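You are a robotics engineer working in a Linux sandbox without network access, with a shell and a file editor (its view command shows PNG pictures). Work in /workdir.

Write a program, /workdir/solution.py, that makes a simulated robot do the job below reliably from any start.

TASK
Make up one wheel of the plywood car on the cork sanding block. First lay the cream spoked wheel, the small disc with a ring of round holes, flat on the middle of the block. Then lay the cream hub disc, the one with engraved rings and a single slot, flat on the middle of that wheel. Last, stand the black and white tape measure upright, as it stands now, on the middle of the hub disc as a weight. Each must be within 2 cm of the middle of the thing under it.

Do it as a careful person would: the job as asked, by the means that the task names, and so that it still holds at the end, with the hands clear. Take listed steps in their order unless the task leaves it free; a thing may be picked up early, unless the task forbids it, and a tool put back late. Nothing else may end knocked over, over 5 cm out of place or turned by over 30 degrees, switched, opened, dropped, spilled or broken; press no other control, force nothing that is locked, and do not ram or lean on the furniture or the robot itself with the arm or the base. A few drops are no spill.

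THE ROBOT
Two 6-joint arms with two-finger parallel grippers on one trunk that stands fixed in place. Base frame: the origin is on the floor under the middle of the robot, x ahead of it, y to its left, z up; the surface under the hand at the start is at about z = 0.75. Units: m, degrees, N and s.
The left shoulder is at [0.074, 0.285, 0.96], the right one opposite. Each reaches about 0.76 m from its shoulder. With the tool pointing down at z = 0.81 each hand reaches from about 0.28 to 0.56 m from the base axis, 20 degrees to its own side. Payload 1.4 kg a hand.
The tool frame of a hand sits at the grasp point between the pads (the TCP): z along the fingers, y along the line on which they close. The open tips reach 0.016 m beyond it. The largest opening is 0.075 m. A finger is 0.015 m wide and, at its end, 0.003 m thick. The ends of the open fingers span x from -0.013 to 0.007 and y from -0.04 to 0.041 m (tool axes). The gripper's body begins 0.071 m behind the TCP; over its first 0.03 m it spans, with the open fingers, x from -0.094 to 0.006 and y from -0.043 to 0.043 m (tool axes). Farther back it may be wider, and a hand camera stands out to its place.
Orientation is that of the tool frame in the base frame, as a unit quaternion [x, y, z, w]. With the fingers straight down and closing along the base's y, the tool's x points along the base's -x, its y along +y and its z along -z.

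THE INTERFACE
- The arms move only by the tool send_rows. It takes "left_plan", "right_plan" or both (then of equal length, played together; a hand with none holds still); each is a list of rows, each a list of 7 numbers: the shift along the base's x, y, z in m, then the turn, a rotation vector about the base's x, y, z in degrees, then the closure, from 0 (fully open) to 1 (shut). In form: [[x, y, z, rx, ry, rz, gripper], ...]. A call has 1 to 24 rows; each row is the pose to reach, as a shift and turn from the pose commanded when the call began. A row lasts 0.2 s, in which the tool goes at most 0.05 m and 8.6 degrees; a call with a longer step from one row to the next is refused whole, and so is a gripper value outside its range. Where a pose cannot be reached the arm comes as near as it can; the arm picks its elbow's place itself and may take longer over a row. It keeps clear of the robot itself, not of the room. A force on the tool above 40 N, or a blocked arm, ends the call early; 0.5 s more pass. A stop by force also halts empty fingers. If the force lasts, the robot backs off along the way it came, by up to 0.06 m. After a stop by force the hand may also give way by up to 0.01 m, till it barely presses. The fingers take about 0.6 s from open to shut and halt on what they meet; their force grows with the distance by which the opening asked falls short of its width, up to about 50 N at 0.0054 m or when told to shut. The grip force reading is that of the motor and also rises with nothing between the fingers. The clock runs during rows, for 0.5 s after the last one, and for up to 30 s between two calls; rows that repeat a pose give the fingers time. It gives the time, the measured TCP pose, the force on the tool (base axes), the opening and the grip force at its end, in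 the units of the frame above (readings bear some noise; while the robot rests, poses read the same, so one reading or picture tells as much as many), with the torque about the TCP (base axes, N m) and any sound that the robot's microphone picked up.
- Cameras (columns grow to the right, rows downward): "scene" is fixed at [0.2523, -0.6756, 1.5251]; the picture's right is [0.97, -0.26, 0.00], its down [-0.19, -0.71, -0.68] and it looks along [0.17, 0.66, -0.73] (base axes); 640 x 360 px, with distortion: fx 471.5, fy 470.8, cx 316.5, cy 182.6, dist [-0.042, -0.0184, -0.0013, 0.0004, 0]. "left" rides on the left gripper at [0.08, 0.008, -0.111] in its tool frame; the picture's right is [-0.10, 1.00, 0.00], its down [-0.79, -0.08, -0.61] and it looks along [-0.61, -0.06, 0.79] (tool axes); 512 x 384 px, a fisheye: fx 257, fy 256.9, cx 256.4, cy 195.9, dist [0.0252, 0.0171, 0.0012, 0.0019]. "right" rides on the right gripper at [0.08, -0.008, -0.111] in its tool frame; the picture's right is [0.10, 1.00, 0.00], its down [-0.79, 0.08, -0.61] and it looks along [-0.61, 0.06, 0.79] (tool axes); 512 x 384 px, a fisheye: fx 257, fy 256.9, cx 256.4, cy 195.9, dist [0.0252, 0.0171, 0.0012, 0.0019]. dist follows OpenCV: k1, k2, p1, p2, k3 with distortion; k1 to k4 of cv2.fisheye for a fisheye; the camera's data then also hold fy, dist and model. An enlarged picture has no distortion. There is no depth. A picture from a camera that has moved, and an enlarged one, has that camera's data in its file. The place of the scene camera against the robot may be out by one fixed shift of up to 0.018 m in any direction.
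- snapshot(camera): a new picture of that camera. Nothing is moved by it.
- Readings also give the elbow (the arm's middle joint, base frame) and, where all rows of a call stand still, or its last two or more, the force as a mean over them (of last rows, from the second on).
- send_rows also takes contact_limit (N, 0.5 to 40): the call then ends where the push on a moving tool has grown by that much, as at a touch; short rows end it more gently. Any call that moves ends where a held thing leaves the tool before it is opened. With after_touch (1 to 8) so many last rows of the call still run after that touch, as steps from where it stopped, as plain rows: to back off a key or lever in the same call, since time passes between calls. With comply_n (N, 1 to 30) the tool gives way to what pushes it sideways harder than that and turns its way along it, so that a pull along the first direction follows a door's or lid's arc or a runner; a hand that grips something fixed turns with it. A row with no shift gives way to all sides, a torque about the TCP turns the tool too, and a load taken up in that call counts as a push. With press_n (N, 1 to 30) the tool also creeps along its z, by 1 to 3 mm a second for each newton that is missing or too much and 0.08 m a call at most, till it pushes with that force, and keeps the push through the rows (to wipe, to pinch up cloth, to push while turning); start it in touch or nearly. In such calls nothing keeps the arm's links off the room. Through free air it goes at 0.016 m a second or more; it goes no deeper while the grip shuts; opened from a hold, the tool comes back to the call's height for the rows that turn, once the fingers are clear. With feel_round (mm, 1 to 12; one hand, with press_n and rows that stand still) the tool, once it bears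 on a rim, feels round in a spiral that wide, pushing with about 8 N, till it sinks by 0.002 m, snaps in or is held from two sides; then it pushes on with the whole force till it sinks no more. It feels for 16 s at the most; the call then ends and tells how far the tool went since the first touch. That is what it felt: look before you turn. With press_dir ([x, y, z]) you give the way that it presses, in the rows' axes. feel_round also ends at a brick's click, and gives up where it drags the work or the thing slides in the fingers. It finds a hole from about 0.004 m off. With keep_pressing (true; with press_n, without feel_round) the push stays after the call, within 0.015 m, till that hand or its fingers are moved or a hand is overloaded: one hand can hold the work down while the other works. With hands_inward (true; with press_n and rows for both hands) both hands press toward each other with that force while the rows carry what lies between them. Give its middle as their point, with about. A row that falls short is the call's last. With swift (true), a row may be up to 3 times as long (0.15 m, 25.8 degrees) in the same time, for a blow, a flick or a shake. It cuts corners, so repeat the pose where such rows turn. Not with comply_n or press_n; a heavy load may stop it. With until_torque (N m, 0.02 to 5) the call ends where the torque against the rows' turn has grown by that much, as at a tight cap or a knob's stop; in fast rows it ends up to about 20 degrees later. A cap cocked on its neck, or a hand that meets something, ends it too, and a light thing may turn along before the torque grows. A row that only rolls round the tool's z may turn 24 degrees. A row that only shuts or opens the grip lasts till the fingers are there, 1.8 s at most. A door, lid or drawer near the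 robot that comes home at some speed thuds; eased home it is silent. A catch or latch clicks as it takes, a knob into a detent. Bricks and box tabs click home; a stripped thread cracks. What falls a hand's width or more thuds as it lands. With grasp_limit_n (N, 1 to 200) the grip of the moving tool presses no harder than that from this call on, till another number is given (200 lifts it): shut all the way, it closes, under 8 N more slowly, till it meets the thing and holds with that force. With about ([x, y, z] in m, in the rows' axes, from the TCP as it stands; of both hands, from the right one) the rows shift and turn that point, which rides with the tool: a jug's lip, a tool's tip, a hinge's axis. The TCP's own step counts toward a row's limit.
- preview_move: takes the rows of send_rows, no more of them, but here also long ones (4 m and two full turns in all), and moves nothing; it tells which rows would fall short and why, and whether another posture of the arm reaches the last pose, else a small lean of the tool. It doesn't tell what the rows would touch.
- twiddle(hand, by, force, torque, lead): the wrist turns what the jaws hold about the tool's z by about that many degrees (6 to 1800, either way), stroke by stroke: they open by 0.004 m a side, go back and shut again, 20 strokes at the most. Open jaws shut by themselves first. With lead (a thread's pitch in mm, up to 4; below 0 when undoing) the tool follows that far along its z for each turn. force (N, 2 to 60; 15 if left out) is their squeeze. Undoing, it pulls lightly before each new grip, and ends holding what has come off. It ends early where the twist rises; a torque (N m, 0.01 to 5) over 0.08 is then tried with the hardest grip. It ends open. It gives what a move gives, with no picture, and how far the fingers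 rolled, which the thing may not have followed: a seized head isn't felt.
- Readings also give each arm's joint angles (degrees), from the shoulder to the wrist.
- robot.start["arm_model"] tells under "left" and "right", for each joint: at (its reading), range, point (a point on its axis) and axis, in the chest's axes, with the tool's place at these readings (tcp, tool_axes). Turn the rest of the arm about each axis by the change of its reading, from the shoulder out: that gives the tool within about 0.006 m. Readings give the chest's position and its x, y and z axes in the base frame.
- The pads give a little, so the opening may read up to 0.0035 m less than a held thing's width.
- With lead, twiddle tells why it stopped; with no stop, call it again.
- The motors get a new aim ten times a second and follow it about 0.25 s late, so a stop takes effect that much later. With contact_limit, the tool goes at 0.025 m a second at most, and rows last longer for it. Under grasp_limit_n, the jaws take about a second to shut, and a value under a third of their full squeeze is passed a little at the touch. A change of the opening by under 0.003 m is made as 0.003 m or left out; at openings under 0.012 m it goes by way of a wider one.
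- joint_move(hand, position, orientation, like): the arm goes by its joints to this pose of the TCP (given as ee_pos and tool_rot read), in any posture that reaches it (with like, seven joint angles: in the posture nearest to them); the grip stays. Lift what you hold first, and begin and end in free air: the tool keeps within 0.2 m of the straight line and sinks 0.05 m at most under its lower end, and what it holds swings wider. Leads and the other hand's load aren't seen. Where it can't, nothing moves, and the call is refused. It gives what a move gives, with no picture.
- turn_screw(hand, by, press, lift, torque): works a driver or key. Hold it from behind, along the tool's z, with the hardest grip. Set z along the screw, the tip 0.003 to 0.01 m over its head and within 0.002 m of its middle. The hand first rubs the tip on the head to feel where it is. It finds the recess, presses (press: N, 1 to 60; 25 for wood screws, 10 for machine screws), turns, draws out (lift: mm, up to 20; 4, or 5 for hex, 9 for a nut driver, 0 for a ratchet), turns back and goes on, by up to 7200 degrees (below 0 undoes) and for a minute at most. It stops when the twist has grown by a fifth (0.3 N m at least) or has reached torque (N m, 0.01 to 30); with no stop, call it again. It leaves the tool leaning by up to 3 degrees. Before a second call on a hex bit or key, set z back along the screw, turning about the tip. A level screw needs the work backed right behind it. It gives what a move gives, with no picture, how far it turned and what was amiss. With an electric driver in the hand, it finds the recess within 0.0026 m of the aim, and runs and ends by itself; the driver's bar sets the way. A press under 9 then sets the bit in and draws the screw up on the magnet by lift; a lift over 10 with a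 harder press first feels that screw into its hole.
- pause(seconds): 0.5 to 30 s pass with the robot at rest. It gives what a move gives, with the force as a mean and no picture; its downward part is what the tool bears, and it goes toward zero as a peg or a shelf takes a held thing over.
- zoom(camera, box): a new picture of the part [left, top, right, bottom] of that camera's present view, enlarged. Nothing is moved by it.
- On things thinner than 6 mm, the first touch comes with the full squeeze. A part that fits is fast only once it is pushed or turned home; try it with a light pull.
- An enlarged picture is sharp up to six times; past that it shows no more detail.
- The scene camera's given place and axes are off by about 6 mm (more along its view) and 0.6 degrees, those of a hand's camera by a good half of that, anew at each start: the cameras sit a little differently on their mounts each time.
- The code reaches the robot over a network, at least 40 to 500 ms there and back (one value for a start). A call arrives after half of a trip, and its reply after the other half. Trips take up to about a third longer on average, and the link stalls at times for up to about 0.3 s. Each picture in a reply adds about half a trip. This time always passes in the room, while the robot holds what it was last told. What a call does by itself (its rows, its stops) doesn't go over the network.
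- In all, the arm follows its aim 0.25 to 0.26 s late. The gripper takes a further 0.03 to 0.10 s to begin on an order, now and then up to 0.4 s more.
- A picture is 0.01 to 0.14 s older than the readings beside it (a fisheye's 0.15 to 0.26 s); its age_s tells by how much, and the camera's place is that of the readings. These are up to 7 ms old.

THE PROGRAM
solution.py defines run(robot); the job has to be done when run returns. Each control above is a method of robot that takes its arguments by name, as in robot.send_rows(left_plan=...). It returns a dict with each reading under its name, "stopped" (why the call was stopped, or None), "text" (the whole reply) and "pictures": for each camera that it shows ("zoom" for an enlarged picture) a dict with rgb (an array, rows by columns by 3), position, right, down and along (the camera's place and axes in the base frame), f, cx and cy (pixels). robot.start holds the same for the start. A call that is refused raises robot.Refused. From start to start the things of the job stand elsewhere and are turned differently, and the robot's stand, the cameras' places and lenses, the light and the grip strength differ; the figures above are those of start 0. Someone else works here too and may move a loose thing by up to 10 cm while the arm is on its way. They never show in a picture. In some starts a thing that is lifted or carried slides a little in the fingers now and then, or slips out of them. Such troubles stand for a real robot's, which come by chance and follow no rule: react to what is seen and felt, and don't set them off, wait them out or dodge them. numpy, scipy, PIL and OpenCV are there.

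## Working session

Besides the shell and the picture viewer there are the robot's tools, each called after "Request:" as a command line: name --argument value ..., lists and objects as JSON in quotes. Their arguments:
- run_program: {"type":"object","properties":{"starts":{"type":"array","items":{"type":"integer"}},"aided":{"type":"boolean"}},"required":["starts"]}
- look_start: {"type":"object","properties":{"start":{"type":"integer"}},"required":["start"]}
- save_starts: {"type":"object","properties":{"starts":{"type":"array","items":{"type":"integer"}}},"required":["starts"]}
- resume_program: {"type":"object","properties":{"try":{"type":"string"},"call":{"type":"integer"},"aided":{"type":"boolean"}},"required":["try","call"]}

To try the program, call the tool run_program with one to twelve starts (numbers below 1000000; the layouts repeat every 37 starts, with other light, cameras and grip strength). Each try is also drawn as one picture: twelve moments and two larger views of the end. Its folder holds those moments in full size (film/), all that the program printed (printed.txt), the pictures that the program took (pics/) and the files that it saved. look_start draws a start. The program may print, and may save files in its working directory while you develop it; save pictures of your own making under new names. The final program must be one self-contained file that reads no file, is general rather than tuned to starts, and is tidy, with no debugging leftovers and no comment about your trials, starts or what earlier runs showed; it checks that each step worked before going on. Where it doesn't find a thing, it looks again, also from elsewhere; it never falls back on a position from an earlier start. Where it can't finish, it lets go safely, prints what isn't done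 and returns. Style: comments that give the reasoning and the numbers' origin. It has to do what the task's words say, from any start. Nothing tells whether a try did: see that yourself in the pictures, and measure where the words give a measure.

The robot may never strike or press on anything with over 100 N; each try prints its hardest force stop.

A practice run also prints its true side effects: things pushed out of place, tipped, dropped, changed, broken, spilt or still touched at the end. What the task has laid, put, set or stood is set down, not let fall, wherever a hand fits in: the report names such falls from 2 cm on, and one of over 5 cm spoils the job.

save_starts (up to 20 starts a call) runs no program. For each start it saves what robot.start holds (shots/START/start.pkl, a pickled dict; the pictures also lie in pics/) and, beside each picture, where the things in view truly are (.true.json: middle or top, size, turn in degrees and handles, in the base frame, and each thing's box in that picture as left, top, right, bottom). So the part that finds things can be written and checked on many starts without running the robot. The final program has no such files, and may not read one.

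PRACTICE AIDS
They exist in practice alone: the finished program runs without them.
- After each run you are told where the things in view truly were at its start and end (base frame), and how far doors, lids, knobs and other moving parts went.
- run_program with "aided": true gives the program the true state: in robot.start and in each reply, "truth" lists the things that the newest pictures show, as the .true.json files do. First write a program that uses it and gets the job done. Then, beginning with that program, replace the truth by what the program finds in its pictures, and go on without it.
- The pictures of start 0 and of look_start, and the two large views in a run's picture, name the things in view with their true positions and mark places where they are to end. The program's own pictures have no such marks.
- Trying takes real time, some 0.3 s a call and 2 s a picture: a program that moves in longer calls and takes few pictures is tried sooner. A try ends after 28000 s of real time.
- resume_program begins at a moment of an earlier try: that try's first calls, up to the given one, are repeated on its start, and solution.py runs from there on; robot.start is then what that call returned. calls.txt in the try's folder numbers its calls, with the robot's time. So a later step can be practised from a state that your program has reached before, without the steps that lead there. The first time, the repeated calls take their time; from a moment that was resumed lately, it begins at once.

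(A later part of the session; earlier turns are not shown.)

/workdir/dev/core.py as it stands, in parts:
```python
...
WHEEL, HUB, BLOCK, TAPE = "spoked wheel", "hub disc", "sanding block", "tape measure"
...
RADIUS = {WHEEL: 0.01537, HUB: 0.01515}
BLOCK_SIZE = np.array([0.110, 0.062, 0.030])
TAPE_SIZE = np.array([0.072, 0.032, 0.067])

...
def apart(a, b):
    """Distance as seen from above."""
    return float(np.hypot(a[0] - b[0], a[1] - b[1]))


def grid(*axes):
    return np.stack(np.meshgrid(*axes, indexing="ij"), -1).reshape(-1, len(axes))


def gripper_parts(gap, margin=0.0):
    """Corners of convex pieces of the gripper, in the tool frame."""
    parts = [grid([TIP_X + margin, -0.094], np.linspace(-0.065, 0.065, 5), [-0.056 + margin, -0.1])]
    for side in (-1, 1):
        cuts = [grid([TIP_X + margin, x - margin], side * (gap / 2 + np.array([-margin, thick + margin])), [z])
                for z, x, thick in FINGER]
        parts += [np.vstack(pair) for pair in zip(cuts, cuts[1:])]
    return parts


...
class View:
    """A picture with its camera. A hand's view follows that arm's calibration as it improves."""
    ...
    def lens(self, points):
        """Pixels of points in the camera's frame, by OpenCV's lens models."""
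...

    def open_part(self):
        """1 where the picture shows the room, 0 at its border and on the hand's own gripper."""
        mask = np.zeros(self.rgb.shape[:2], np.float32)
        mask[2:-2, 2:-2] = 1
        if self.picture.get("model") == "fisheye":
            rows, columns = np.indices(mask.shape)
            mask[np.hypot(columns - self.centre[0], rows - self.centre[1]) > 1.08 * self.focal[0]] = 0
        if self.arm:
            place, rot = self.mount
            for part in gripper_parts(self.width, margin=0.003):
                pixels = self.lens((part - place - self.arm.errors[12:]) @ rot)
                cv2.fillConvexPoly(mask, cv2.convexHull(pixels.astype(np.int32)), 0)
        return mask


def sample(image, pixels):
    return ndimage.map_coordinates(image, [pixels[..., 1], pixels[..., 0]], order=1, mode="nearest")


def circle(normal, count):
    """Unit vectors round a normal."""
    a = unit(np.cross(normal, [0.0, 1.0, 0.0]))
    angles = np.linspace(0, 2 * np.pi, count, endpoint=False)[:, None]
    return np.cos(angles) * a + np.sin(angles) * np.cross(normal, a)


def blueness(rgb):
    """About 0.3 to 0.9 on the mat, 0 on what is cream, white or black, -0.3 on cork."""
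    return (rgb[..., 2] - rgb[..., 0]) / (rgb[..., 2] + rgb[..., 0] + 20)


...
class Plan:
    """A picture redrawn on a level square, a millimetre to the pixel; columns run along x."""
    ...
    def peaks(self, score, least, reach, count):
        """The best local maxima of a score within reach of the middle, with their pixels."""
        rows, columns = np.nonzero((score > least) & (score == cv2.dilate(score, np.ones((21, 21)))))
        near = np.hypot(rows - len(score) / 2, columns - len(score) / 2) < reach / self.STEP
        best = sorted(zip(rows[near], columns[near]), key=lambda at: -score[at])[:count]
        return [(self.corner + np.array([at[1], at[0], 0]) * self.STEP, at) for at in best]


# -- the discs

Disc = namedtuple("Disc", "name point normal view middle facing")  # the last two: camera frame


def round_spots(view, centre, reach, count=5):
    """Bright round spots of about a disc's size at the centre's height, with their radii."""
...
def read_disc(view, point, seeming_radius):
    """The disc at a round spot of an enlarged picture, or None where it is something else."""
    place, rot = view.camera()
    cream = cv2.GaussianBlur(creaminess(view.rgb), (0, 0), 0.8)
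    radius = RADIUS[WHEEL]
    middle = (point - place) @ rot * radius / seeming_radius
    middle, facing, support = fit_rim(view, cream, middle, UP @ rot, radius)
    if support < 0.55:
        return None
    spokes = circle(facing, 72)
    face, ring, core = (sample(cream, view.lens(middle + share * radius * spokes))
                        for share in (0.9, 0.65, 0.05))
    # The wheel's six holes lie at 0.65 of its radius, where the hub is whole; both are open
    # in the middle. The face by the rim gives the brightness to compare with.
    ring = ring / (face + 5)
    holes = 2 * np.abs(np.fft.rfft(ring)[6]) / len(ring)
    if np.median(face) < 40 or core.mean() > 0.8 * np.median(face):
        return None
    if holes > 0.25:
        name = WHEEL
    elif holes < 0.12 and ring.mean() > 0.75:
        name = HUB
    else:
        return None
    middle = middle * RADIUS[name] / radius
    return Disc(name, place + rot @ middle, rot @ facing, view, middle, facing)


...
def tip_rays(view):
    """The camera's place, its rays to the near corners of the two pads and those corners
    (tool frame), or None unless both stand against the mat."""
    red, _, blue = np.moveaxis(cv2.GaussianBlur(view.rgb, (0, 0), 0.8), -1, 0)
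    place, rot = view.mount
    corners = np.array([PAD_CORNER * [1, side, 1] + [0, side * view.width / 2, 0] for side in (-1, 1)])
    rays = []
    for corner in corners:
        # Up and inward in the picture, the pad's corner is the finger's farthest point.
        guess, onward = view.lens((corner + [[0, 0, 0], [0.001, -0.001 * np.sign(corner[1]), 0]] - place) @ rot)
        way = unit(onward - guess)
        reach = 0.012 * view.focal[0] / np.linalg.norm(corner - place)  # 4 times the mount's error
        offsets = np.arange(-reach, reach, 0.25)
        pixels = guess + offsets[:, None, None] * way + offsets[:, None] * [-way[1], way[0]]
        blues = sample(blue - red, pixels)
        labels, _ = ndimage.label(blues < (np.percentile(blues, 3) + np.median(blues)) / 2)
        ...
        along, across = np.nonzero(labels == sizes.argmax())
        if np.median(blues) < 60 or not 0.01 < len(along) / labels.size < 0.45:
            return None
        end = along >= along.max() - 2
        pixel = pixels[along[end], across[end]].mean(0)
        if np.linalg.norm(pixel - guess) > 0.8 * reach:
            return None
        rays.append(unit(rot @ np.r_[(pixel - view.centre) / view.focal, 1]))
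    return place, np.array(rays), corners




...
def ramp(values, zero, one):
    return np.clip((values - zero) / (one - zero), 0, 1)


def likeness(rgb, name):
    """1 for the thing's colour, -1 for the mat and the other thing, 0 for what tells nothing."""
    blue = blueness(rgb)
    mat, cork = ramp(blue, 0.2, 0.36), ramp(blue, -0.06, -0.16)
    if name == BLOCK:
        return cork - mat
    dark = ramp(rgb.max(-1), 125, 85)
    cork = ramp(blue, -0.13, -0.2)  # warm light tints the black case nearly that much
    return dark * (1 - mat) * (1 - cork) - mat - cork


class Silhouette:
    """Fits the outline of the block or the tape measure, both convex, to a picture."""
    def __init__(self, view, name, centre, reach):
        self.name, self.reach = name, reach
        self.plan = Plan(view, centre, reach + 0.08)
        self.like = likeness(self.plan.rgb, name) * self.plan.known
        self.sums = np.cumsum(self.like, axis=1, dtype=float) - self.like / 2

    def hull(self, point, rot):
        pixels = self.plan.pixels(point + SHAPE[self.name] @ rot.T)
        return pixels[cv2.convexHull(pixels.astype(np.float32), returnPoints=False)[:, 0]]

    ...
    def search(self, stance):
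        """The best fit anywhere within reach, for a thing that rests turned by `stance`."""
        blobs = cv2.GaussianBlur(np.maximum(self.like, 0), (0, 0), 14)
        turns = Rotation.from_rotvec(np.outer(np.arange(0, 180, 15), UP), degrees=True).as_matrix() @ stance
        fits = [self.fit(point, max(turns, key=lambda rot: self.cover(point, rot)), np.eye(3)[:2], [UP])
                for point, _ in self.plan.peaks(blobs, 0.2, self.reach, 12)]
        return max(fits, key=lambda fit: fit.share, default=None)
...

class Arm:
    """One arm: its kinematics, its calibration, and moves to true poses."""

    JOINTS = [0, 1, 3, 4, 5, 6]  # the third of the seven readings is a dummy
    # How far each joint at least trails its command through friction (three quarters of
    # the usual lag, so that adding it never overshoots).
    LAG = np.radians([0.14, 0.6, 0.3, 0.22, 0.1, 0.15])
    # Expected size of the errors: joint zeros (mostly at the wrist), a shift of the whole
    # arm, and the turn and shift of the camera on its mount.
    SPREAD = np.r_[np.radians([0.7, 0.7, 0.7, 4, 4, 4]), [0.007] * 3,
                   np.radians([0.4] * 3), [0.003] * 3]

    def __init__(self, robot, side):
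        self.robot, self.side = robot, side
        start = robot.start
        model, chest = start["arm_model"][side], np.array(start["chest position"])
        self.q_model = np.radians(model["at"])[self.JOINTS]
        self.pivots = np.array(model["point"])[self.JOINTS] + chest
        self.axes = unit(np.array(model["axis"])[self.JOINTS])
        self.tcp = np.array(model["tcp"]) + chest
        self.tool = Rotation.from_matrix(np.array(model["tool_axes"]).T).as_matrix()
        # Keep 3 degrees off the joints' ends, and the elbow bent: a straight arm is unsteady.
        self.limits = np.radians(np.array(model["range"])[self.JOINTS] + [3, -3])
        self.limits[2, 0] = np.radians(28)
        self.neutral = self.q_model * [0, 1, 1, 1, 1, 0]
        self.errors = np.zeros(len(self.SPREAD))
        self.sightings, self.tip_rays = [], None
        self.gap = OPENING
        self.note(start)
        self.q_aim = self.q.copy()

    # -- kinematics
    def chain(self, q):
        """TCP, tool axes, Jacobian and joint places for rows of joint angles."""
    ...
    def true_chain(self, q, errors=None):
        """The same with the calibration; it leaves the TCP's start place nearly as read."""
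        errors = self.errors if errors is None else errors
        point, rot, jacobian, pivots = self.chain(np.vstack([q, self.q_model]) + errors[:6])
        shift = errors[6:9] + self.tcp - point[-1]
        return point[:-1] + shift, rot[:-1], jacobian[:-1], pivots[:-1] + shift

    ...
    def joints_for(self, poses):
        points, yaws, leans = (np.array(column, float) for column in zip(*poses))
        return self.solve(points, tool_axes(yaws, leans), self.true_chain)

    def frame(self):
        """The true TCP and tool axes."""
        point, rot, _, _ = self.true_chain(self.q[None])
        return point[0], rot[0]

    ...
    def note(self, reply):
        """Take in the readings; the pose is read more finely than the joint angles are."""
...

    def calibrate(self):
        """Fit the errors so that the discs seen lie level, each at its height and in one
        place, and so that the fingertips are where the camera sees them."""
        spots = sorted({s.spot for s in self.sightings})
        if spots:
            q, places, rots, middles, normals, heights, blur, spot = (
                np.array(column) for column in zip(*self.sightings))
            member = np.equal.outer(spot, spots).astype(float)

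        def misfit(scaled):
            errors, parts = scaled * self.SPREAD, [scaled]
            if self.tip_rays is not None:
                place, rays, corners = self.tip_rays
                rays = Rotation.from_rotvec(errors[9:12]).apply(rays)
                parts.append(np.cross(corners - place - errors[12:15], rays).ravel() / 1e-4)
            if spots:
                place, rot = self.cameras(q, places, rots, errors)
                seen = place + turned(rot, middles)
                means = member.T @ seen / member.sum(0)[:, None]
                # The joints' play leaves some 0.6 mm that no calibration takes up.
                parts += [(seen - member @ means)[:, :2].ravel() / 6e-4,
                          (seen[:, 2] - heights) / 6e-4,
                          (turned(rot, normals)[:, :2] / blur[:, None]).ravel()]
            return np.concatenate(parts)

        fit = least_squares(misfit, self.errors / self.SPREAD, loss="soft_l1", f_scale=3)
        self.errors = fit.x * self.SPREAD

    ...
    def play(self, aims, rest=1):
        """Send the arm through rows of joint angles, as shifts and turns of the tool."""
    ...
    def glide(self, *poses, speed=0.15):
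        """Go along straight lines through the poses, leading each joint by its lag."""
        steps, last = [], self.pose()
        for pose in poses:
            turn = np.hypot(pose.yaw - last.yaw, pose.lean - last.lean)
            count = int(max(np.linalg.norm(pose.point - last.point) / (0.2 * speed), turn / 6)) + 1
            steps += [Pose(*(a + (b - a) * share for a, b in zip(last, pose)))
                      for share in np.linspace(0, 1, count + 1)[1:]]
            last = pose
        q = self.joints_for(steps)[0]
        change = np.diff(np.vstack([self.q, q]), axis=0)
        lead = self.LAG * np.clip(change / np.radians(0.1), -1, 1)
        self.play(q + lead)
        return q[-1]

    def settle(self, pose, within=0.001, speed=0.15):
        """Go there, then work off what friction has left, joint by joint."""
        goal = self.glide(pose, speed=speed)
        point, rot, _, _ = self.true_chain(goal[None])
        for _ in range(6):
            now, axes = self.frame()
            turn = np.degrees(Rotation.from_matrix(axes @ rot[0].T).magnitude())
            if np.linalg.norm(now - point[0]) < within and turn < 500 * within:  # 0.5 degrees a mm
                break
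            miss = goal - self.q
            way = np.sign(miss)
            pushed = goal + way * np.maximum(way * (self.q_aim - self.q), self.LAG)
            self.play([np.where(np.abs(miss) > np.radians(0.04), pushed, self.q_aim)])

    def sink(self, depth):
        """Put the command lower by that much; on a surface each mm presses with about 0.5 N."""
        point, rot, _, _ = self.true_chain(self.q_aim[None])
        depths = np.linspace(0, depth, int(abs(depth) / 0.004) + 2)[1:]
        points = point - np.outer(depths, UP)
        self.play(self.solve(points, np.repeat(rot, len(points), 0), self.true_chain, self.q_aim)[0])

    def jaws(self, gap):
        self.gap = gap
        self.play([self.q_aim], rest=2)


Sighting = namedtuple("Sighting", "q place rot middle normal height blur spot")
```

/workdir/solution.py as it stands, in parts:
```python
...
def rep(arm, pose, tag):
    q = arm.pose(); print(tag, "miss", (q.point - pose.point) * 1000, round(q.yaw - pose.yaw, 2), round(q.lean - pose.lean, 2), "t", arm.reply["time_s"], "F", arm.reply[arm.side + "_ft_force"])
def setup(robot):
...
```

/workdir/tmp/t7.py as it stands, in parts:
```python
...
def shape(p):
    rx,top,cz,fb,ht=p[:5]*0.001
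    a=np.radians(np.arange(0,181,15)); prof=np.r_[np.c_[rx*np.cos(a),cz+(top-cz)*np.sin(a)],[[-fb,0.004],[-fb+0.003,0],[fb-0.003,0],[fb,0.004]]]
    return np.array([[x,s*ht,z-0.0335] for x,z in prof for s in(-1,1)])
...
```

View /workdir/tmp/a.png

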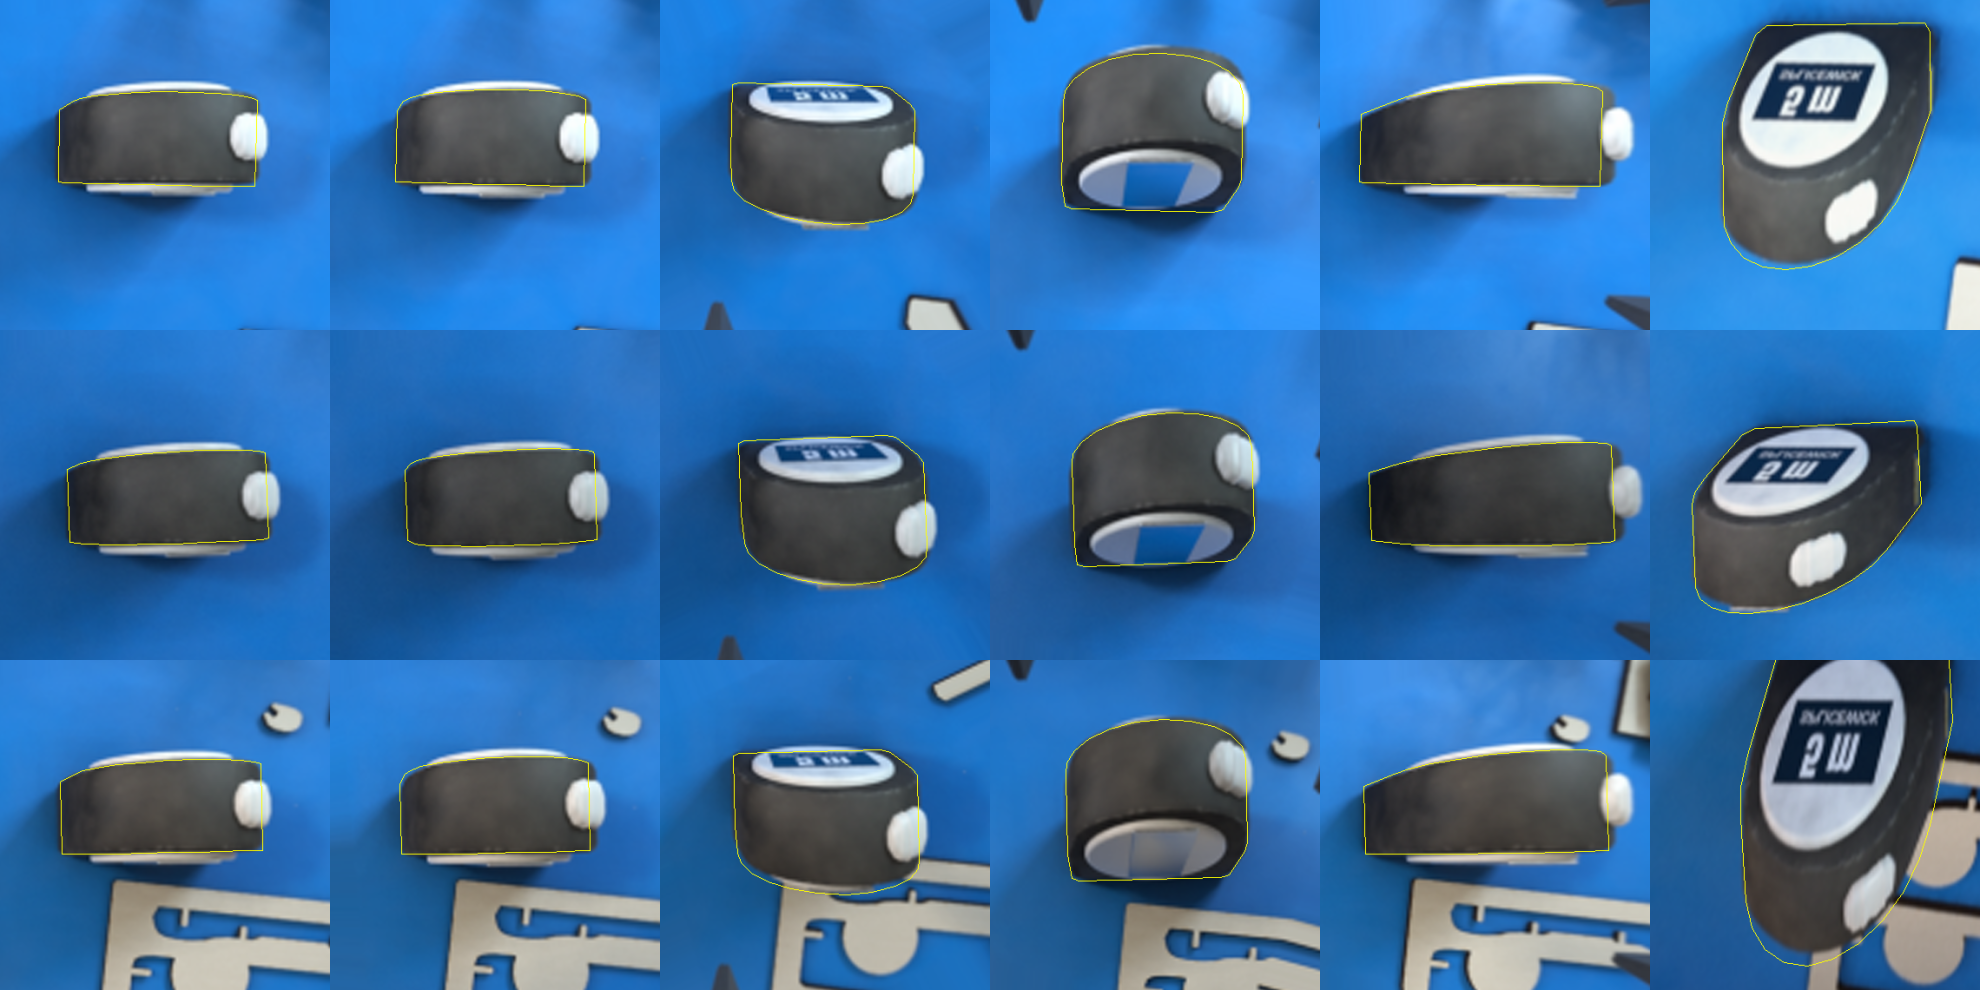

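```bash
cd /workdir && python - <<'E'
s=open('src/a_head.py').read()
s=s.replace('''TAPE_SIZE = np.array([0.072, 0.032, 0.067])''','''TAPE_SIZE = np.array([0.070, 0.031, 0.066])''')
s=s.replace('''def gripper_parts(''','''def shape(name):
    """Corners of the block, or of the tape measure's case (an arch), about their middles."""
    if name == BLOCK:
        return grid([-0.5, 0.5], [-0.5, 0.5], [-0.5, 0.5]) * BLOCK_SIZE
    arch = np.radians(np.arange(0, 181, 15))
    side = np.r_[np.c_[0.98 * np.cos(arch), np.sin(arch)], [[-1, -0.9], [-0.9, -1], [0.9, -1], [1, -0.9]]]
    return np.array([[x, y, z] for x, z in side for y in (-1, 1)]) * TAPE_SIZE / 2


def gripper_parts(''')
open('src/a_head.py','w').write(s)
s=open('src/b2_solid.py').read()
s=s.replace('''    mat, cork = ramp(blue, 0.2, 0.36), ramp(blue, -0.06, -0.16)
    if name == BLOCK:
        return cork - mat
    dark = ramp(rgb.max(-1), 125, 85)
    cork = ramp(blue, -0.13, -0.2)  # warm light tints the black case nearly that much
    return dark * (1 - mat) * (1 - cork) - mat - cork
''','''    mat = ramp(blue, 0.2, 0.36)
    if name == BLOCK:
        return ramp(blue, -0.06, -0.16) - mat
    cork = ramp(blue, -0.13, -0.2)  # warm light tints the black case nearly that much
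    light = np.median(rgb[..., 2][mat > 0.5]) if mat.max() > 0.5 else 255
    dark = ramp(rgb[..., 0] / light, 0.64, 0.5) * (1 - mat) * (1 - cork)
    # The case's label is blue and its clip mirrors the mat: small blue patches tell nothing.
    patches, _ = ndimage.label(mat > 0)
    return dark - mat * (np.bincount(patches.ravel())[patches] > 1200) - cork
''')
s=s.replace('''self.name, self.reach = name, reach''','''self.name, self.reach, self.shape = name, reach, shape(name)''').replace("SHAPE[self.name]","self.shape")
open('src/b2_solid.py','w').write(s)
E
cat > tmp/t8.py <<'E'
import sys,pickle,json,numpy as np,cv2,time; sys.path.insert(0,'dev')
import core as S
from multiprocessing import Pool
from scipy.spatial.transform import Rotation as Rot
np.set_printoptions(precision=0,suppress=True,linewidth=200,legacy='1.25')
def one(i):
    s=pickle.load(open(f'shots/{i}/start.pkl','rb'))
    class R: start=s
    T={}
    for c in('scene','left','right'):
        for t in json.load(open(f'shots/{i}/pics/000_{c}.true.json'))['things']: T.setdefault(t['name'],t)
    o=f'{i:2d} '; t0=time.time()
    for c in('scene','left','right'):
        v=S.View(s['pictures'][c],None if c=='scene' else S.Arm(R,c))
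        for n,z in((S.BLOCK,0.765),(S.TAPE,0.783)):
            f=S.Silhouette(v,n,np.array([0.42,0,z]),0.42).search(np.eye(3))
            if f is None: o+=f'{c[0]}{n[0]}   none        |'; continue
            d=S.apart(f.point,T[n]['centre'])*1000; yaw=(np.degrees(np.arctan2(f.rot[1,0],f.rot[0,0]))-T[n]['yaw']+90)%180-90
            o+=f"{c[0]}{n[0]} {d:4.0f} {yaw:4.0f} {f.share:5.2f}{'!' if d>50 and f.share>0.2 else ' '}|"
        if c=='scene':
            sp=S.round_spots(v,np.array([0.42,0,0.753]),0.42,12)
            for n in(S.WHEEL,S.HUB):
                d=[S.apart(p,T[n]['centre']) for p,r in sp]; k=int(np.argmin(d)) if d else -1
                o+=f"{n[0]} #{k if d and d[k]<0.03 else '--'}/{len(sp)} |"
    return o+f' {time.time()-t0:.1f}s'
if __name__=='__main__':
    cv2.setNumThreads(1)
    for o in Pool(4).map(one,range(40)): print(o)
E
nproc; cat src/a_head.py src/b_vis.py src/b2_solid.py src/c_arm.py > dev/core.py; python tmp/t8.py
```

```text
2
 0 ss   13   -0  0.74 |st  350   20 -0.68 |s #1/12 |h #0/12 |ls   47    1 -1.00 |lt   36   -5  0.76 |rs   37    4  0.69 |rt   53  -33  0.40!| 4.3s
 1 ss   11   -0  0.69 |st 2187562181343   33 -1.00 |s #0/12 |h #1/12 |ls   14    1  0.88 |lt   11    1  0.80 |rs   19   -2  0.92 |rt   32    2  0.61 | 4.9s
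 2 ss   10   -2  0.73 |st 738665724866  -27 -1.00 |s #0/12 |h #1/12 |ls    7    2  0.87 |lt    6    0  0.80 |rs    3    1  0.76 |rt    2   13  0.49 | 4.8s
 3 ss    2   -0  0.82 |st  600  -69 -0.56 |s #1/12 |h #0/12 |ls   16    0  0.83 |lt   12   -3 -1.00 |rs   18    1  0.77 |rt   40   17  0.34 | 4.0s
 4 ss   13   -0  0.73 |st 111729965129   -7 -1.00 |s #1/12 |h #0/12 |ls   16   -3  0.88 |lt   13   -4  0.84 |rs   37    1  0.76 |rt   43   15  0.55 | 4.9s
 5 ss    5    1  0.82 |st  474   81 -0.69 |s #1/12 |h #0/12 |ls    6   -3  0.77 |lt  465  -79 -0.01 |rs   17    3  0.74 |rt  210   25  0.06 | 4.0s
 6 ss   10   -0  0.79 |st  444   38 -0.47 |s #0/12 |h #1/12 |ls   11    2  0.86 |lt    7    2  0.76 |rs   37   -2  0.91 |rt  562  -30  0.22!| 4.0s
 7 ss    9    2  0.64 |st 3055986697627189248   29 -1.00 |s #1/12 |h #0/12 |ls   18   -2  0.70 |lt    4   -3  0.77 |rs   11    1  0.76 |rt   17   19  0.45 | 4.7s
 8 ss    5   -1  0.75 |st 2460081753753   28 -1.00 |s #1/12 |h #0/12 |ls   28   -2  0.73 |lt   14   -3  0.69 |rs    5   -4  0.79 |rt    9   19  0.42 | 5.2s
 9 ss   11    1  0.76 |st 9106910722530  -39 -1.00 |s #0/12 |h #1/12 |ls   32   -1  0.84 |lt   19   -0  0.81 |rs  598   56  0.73!|rt  347  -63  0.10 | 5.5s
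10 ss    4    0  0.77 |st  497   84 -0.62 |s #1/12 |h #0/12 |ls    8    1  0.82 |lt  409  -52 -0.42 |rs   15   -1  0.81 |rt   12   26  0.43 | 3.9s
11 ss    3   -1  0.79 |st  359   76 -0.57 |s #1/12 |h #0/12 |ls   38   -4  0.94 |lt   18   -3  0.83 |rs   38   -2  0.56 |rt  373  -16  0.11 | 3.8s
12 ss   18    1  0.76 |st 4461505078130722   39 -1.00 |s #1/12 |h #0/12 |ls   20    0  0.90 |lt   19    2  0.79 |rs   16   -1  0.91 |rt   33    7  0.58 | 4.8s
13 ss   15   -1  0.70 |st 4336469241932638720  -16 -1.00 |s #1/12 |h #0/12 |ls   17    5  0.79 |lt    4    5  0.77 |rs   29   -5  0.98 |rt   62   -1  0.62!| 4.8s
14 ss    2    0  0.75 |st 1897811718265   31 -1.00 |s #1/12 |h #0/12 |ls   49    3  0.90 |lt    5   15  0.73 |rs    2   -3  0.83 |rt   25  -10  0.36 | 4.9s
15 ss   16    1  0.83 |st 8884666288387108864   40 -1.00 |s #1/12 |h #0/12 |ls    7   -2  0.81 |lt    9   -0  0.86 |rs   24   -1  0.95 |rt   52   -0  0.58!| 4.6s
16 ss   11   -0  0.80 |st 71684498066  -39 -1.00 |s #0/12 |h #1/12 |ls   30   -0  0.53 |lt   17   -0  0.68 |rs   none        |rt  492  -63 -0.10 | 4.9s
17 ss    1    1  0.80 |st  752  -66 -0.98 |s #1/12 |h #0/12 |ls   11   -4  0.66 |lt    5  -10  0.59 |rs   16   -6  0.66 |rt  221   31  0.09 | 3.8s
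18 ss    8    1  0.78 |st  407  -61 -0.72 |s #1/12 |h #0/12 |ls   12    1 -1.00 |lt    7    2  0.84 |rs    6   -2  0.88 |rt   15   12  0.52 | 3.8s
19 ss    8    1  0.66 |st 54670518600   28 -1.00 |s #1/12 |h #0/12 |ls   23    0  0.86 |lt   24   -6  0.72 |rs    1    1  0.88 |rt    8   17  0.51 | 4.7s
20 ss    2   -0  0.79 |st 5133806099986   28 -1.00 |s #1/12 |h #0/12 |ls    5   -4  0.81 |lt    5   -3  0.80 |rs   11    3  0.83 |rt   21   19  0.48 | 4.7s
21 ss   15    0  0.61 |st  757   10 -0.45 |s #1/12 |h #0/12 |ls    4   -1  0.69 |lt    6    1  0.75 |rs   19   -3  0.65 |rt   49  -75  0.23 | 4.4s
22 ss   10    1  0.72 |st 2768662232782371   39 -1.00 |s #1/12 |h #0/12 |ls   19   -3  0.74 |lt  444  -70 -0.31 |rs   23    1  0.84 |rt  242   24  0.03 | 4.8s
23 ss    9   -2  0.71 |st 7962255997816546304  -28 -1.00 |s #1/12 |h #0/12 |ls    5   -1  0.80 |lt    6   -1  0.78 |rs   32    2  0.55 |rt  193   33  0.06 | 4.3s
24 ss   27   -1  0.74 |st  745  -52 -0.76 |s #--/12 |h #--/12 |ls    8    1  0.85 |lt    3    2  0.83 |rs   21   -3  0.87 |rt   46    6  0.51 | 3.8s
25 ss   17    1  0.77 |st  516   10 -0.77 |s #1/12 |h #0/12 |ls   32    3  0.93 |lt   21    3  0.82 |rs   20    4  0.72 |rt   26    6  0.53 | 3.6s
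26 ss   13    1  0.52 |st 187814008975808  -25 -1.00 |s #1/12 |h #0/12 |ls   17   -1  0.88 |lt   18   -0  0.80 |rs    8    1  0.76 |rt    9   16  0.49 | 4.5s
27 ss    2    0  0.70 |st 4344512912167587   34 -1.00 |s #1/12 |h #0/12 |ls   19   -2  0.84 |lt   10   -2  0.78 |rs   21    3  0.76 |rt   29   26  0.45 | 4.8s
28 ss    9    1  0.75 |st 368545692287421    9 -1.00 |s #0/12 |h #1/12 |ls   10    3  0.81 |lt   15   -0  0.76 |rs  582   56  0.00 |rt  338  -64 -0.05 | 4.6s
29 ss   17    2  0.55 |st 78067625167  -31 -1.00 |s #0/12 |h #1/12 |ls    5   -0  0.86 |lt    4    0  0.71 |rs    8    0  0.77 |rt    9   17  0.48 | 4.3s
30 ss   13    1  0.74 |st  444    4 -0.46 |s #1/12 |h #0/12 |ls   16    3  0.85 |lt    6    2  0.78 |rs   35    2  0.85 |rt  246   23  0.10 | 3.6s
31 ss   11   -1  0.83 |st 209222203005136320  -19 -1.00 |s #1/12 |h #0/12 |ls    6   -3  0.85 |lt    7    3 -1.00 |rs    7    0  0.85 |rt   15   11  0.45 | 4.5s
32 ss   14    1  0.70 |st 12926763377818  -47 -1.00 |s #0/12 |h #1/12 |ls   11   -1  0.86 |lt  198  -11 -1.00 |rs    8   -2  0.85 |rt   26    3  0.45 | 4.7s
33 ss    9    0  0.80 |st  529   77 -0.59 |s #0/12 |h #1/12 |ls   15   -5  0.85 |lt   19   -9  0.82 |rs   25   -4  0.72 |rt   33   17  0.44 | 3.6s
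34 ss   13   -1  0.75 |st 74634226517889  -21 -1.00 |s #1/12 |h #0/12 |ls   19   -3  0.91 |lt   26   -3  0.78 |rs   none        |rt  276   55 -0.31 | 4.5s
35 ss   12   -1  0.78 |st 58172992530006   33 -1.00 |s #1/12 |h #0/12 |ls   15    1  0.87 |lt    5   -0  0.78 |rs   16   -6  0.85 |rt   49    4  0.57 | 4.7s
36 ss    4   -1  0.84 |st  501  -73 -0.63 |s #1/12 |h #0/12 |ls   14    2  0.79 |lt   10    1  0.83 |rs   29   -2  0.90 |rt   46    9  0.56 | 3.0s
37 ss   13   -2  0.69 |st 310383536674   26 -1.00 |s #1/12 |h #0/12 |ls   42    4  0.67 |lt   23    2  0.70 |rs   22    2  0.81 |rt   34   17  0.51 | 2.3s
38 ss   11    1  0.77 |st 1792428535220637696   16 -1.00 |s #1/12 |h #0/12 |ls   16   -2  0.88 |lt   11    3  0.81 |rs    6   -2  0.90 |rt   12    6  0.61 | 2.2s
39 ss    6   -3  0.69 |st 47408710349   13 -1.00 |s #1/12 |h #0/12 |ls    6    2  0.73 |lt    5   -3  0.70 |rs    8    1  0.70 |rt   13   15  0.44 | 2.5s/workdir/dev/core.py:379: RuntimeWarning: invalid value encountered in cast
  inside = cv2.fillConvexPoly(np.zeros(self.like.shape, np.uint8), np.int32(self.hull(point, rot)), 1)
/workdir/dev/core.py:379: RuntimeWarning: invalid value encountered in cast
  inside = cv2.fillConvexPoly(np.zeros(self.like.shape, np.uint8), np.int32(self.hull(point, rot)), 1)
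/workdir/dev/core.py:379: RuntimeWarning: invalid value encountered in cast
  inside = cv2.fillConvexPoly(np.zeros(self.like.shape, np.uint8), np.int32(self.hull(point, rot)), 1)
/workdir/dev/core.py:379: RuntimeWarning: invalid value encountered in cast
  inside = cv2.fillConvexPoly(np.zeros(self.like.shape, np.uint8), np.int32(self.hull(point, rot)), 1)
```

```bash
cd /workdir && cat > src/a_head.py <<'E'
"""Stack the spoked wheel, the hub disc and the tape measure on the cork sanding block.

The discs are 3 mm thick, so they are pinched by their rims with both fingertips resting on
the mat. That needs the hand level to about a degree, while its readings are 2 to 6 degrees
out. So every close picture of a disc, whose outline gives its place and its plane, goes into
a running calibration of that arm, and every grasp and release is aimed by the hand's own
camera just before it is made. Lengths are in m, angles in degrees unless they are joints'.
"""
import copy
from collections import namedtuple

import cv2
import numpy as np
from scipy import ndimage
from scipy.optimize import least_squares, minimize
from scipy.spatial.transform import Rotation

BLOCK, WHEEL, HUB, TAPE = STACK = ["sanding block", "spoked wheel", "hub disc", "tape measure"]

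# The table's height is the one given for the robot; the things' sizes are measured.
TABLE = 0.75
PLY = 0.003
SIZE = {BLOCK: np.array([0.110, 0.062, 0.030]), WHEEL: np.array([0.03074, 0.03074, PLY]),
        HUB: np.array([0.0303, 0.0303, PLY]), TAPE: np.array([0.070, 0.031, 0.066])}
CLUTTER = TABLE + 0.085  # the half-built car, the tallest thing on the mat, is 78 mm high
SAFE = TABLE + 0.14  # a TCP this high clears the finished stack (102 mm) with its fingertips

# The gripper in its tool frame, from its data sheet: a fingertip ends in a flat edge along x.
OPENING = 0.075
TIP_Z = 0.016
TIP_X = 0.006  # the corner of that edge which faces the hand's camera
PAD_CORNER = np.array([0.006, 0.0, 0.0133])  # the corner that shows in pictures lies a bit higher
# A finger's cross-sections as measured in pictures: z, its least x, its thickness.
FINGER = [(0.016, -0.006, 0.003), (-0.007, -0.031, 0.009), (-0.031, -0.057, 0.02),
          (-0.04, -0.094, 0.024), (-0.066, -0.094, 0.027)]
UP = np.array([0.0, 0.0, 1.0])

Pose = namedtuple("Pose", "point yaw lean")  # TCP; lean tips the fingers about the closing line
Thing = namedtuple("Thing", "name point rot")  # its middle and its axes


class Trouble(Exception):
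    """A step did not come off; its text says what was seen or felt."""


def unit(v):
    return v / np.linalg.norm(v, axis=-1, keepdims=True)


def turned(matrices, vectors):
    return np.einsum("...ij,...j->...i", matrices, vectors)


def ramp(values, zero, one):
    return np.clip((values - zero) / (one - zero), 0, 1)


def grid(*axes):
    return np.stack(np.meshgrid(*axes, indexing="ij"), -1).reshape(-1, len(axes))


def circle(normal, count):
    """Unit vectors round a normal."""
    a = unit(np.cross(normal, [0.0, 1.0, 0.0]))
    angles = np.linspace(0, 2 * np.pi, count, endpoint=False)[:, None]
    return np.cos(angles) * a + np.sin(angles) * np.cross(normal, a)


def tool_axes(yaw, lean):
    """The tool's axes with the closing line level; at 0, 0 the fingers point straight down."""
    angles = np.stack(np.broadcast_arrays(yaw, 180.0 - np.asarray(lean)), -1)
    return Rotation.from_euler("ZY", angles, degrees=True).as_matrix()


def heading(yaw):
    return np.array([np.cos(np.radians(yaw)), np.sin(np.radians(yaw)), 0.0])


def bearing(vector):
    return np.degrees(np.arctan2(vector[1], vector[0]))


def tilt(normal):
    return np.degrees(np.arctan2(np.hypot(normal[0], normal[1]), abs(normal[2])))


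def apart(a, b):
    """Distance as seen from above."""
    return float(np.hypot(a[0] - b[0], a[1] - b[1]))


def at_height(point, z):
    return np.array([point[0], point[1], z])


def shifted(pose, shift):
    return pose._replace(point=pose.point + shift)


def between(start, end, shares):
    return [Pose(*(a + (b - a) * share for a, b in zip(start, end))) for share in shares]


def corners(thing):
    """Corners of a thing's convex shape: a box, a disc, or the tape measure's arch."""
    if thing.name == BLOCK:
        points = grid([-1, 1], [-1, 1], [-1, 1])
    elif thing.name == TAPE:
        arch = np.radians(np.arange(0, 181, 15))
        side = [*zip(0.98 * np.cos(arch), np.sin(arch)), (-1, -0.9), (-0.9, -1), (0.9, -1), (1, -0.9)]
        points = np.array([[x, y, z] for x, z in side for y in (-1, 1)])
    else:
        points = np.vstack([circle(UP, 16) - UP, circle(UP, 16) + UP])
    return thing.point + (points * SIZE[thing.name] / 2) @ thing.rot.T


def top(thing):
    return at_height(thing.point, thing.point[2] + SIZE[thing.name][2] / 2)


def gripper_parts(gap, margin):
    """Corners of convex pieces of the gripper, in the tool frame."""
    parts = [grid([TIP_X + margin, -0.094], np.linspace(-0.065, 0.065, 5), [-0.056 + margin, -0.1])]
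    for side in (-1, 1):
        cuts = [grid([TIP_X + margin, x - margin], side * (gap / 2 + np.array([-margin, thick + margin])), [z])
                for z, x, thick in FINGER]
        parts += [np.vstack(pair) for pair in zip(cuts, cuts[1:])]
    return parts


def gripper_points(gap):
    """Points all over the fingers, the body's underside and the camera, in the tool frame."""
    depths, backs, thicks = np.array(FINGER)[::-1].T
    points = [grid(np.linspace(TIP_X, -0.094, 7), np.linspace(-0.065, 0.065, 7), [-0.056]),
              grid([0.03, 0.065, 0.095], [-0.02, 0.02], [-0.097])]
    for z in np.linspace(TIP_Z, -0.04, 9):
        faces = gap / 2 + np.array([0, np.interp(z, depths, thicks)])
        points.append(grid(np.linspace(TIP_X, np.interp(z, depths, backs), 6), np.r_[faces, -faces], [z]))
    return np.vstack(points)
E
python - <<'E'
s=open('/workdir/src/b_vis.py').read()
a=s.index('def circle(normal'); b=s.index('def blueness')
s=s[:a]+s[b:]
s=s.replace('radius = RADIUS[WHEEL]','radius = SIZE[WHEEL][0] / 2').replace('middle = middle * RADIUS[name] / radius','middle = middle * SIZE[name][0] / SIZE[WHEEL][0]')
s=s.replace('''Disc = namedtuple("Disc", "name point normal view middle facing")  # the last two: camera frame
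''','''class Disc(namedtuple("Disc", "name view middle facing")):
    """A disc in a picture: the middle and the normal of its top face in the camera's frame."""

    def thing(self):
        place, rot = self.view.camera()
        normal = rot @ self.facing
        axes = np.vstack([circle(normal, 4)[:2], normal]).T
        return Thing(self.name, place + rot @ self.middle - PLY / 2 * normal, axes)
''').replace("# -- the discs\n\n","# -- the discs\n\n\n")
s=s.replace('''    middle = middle * SIZE[name][0] / SIZE[WHEEL][0]
    return Disc(name, place + rot @ middle, rot @ facing, view, middle, facing)''','''    return Disc(name, view, middle * SIZE[name][0] / SIZE[WHEEL][0], facing)''')
s=s.replace('''    def open_part(self):''','''    def box(self, points):
        """A square of the picture round these points; under a sixth of it shows no more."""
        pixels, size = self.pixels(points), np.array(self.rgb.shape[1::-1])
        low, high = pixels.min(0), pixels.max(0)
        half = np.ceil(np.clip((high - low).max() / 2, size.max() / 12, size.min() / 2))
        middle = np.clip((low + high) / 2, half, size - half).round()
        return [int(edge) for edge in np.r_[middle - half, middle + half]]

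    def open_part(self):''')
s=s.replace('''    corners = np.array([PAD_CORNER * [1, side, 1] + [0, side * view.width / 2, 0] for side in (-1, 1)])
    rays = []
    for corner in corners:''','''    pads = PAD_CORNER + np.outer([-0.5, 0.5], [0, view.width, 0])
    rays = []
    for corner in pads:''').replace("return place, np.array(rays), corners","return place, np.array(rays), pads")
s=s.replace('''            return None
        end = along >= along.max() - 2''','''            return None
        # Cream or cork behind the finger would pass for part of it; the finger is dark.
        if np.mean(sample(red, pixels[along, across]) > 0.6 * np.median(sample(blue, pixels))) > 0.02:
            return None
        end = along >= along.max() - 2''')
open('/workdir/src/b_vis.py','w').write(s)

s=open('/workdir/src/c_arm.py').read()
s=s.replace('''    # Expected size of the errors''','''    STIFFNESS = np.array([80, 80, 80, 30, 10, 10])  # N m a radian, from the sag under a load
    # Expected size of the errors''')
s=s.replace('''        self.sightings, self.tip_rays = [], None
        self.gap = OPENING
        self.note(start)
        self.q_aim = self.q.copy()
''','''        self.sightings, self.tip_rays, self.last_disc = [], None, None
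        self.gap, self.held = OPENING, None  # the held thing is kept in the tool frame
        self.note(start)
        self.q_aim = self.q.copy()
        self.first_view = View(start["pictures"][side], self)
''')
s=s.replace('''    def calibrate(self):''','''    def outlook(self):
        """The camera as it stands now, for aiming an enlarged picture."""
        view = copy.copy(self.first_view)
        view.q = self.q
        return view

    def learn(self, disc, height):
        """Calibrate on a disc whose top lies level at that height."""
        distance = np.linalg.norm(disc.middle)
        slant = np.linalg.norm(np.cross(disc.middle / distance, disc.facing))
        # An outline gives the tilt to about 0.12 degrees at 0.16 m and a slant of 30 degrees.
        blur = np.radians(0.12) * max(1, distance / 0.16 * 0.5 / max(slant, 0.05))
        self.sightings.append(Sighting(disc.view.q, *disc.view.mount, disc.middle, disc.facing,
                                       height, blur, len(self.sightings)))
        self.calibrate()
        last, self.last_disc = self.last_disc, disc
        if last and last.name == disc.name and apart(last.thing().point, disc.thing().point) < 0.008:
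            self.sightings[-1] = self.sightings[-1]._replace(spot=self.sightings[-2].spot)
            self.calibrate()  # it has not been moved, so the two sightings must agree

    def calibrate(self):''')
s=s.replace("place, rays, corners = self.tip_rays","place, rays, pads = self.tip_rays").replace("np.cross(corners - place","np.cross(pads - place")
s=s.replace('''            steps += [Pose(*(a + (b - a) * share for a, b in zip(last, pose)))
                      for share in np.linspace(0, 1, count + 1)[1:]]
''','''            steps += between(last, pose, np.linspace(0, 1, count + 1)[1:])
''')
s=s.replace('''        self.play(q + lead)
        return q[-1]
''','''        self.play(q + lead + self.sag(q))
        return q[-1]

    def travel(self, pose):
        """Go to a high pose, rising clear of everything first."""
        here = self.pose()
        rise = [shifted(here, (SAFE - here.point[2]) * UP)] if here.point[2] < SAFE - 0.015 else []
        self.glide(*rise, pose)

    def sag(self, q):
        """How far the joints give under the tape measure, which weighs about 2 N."""
        weight = 2.0 if self.held and self.held.name == TAPE else 0.0
        return self.chain(q)[2][:, 2] * weight / self.STIFFNESS
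''')
s=s.replace('''            pushed = goal + way * np.maximum(way * (self.q_aim - self.q), self.LAG)
''','''            pushed = goal + sag + way * np.maximum(way * (self.q_aim - sag - self.q), self.LAG)
''').replace('''        point, rot, _, _ = self.true_chain(goal[None])
        for _ in range(6):''','''        point, rot, _, _ = self.true_chain(goal[None])
        sag = self.sag(goal[None])[0]
        for _ in range(6):''')
s=s.replace('''        self.gap = gap
        self.play([self.q_aim], rest=2)''','''        self.gap, self.last_disc = gap, None
        self.play([self.q_aim], rest=2)''')
s=s.replace('''

Sighting = namedtuple("Sighting", "q place rot middle normal height blur spot")
''','').replace('''an arm


class Arm''','''an arm

Sighting = namedtuple("Sighting", "q place rot middle normal height blur spot")


class Arm''')
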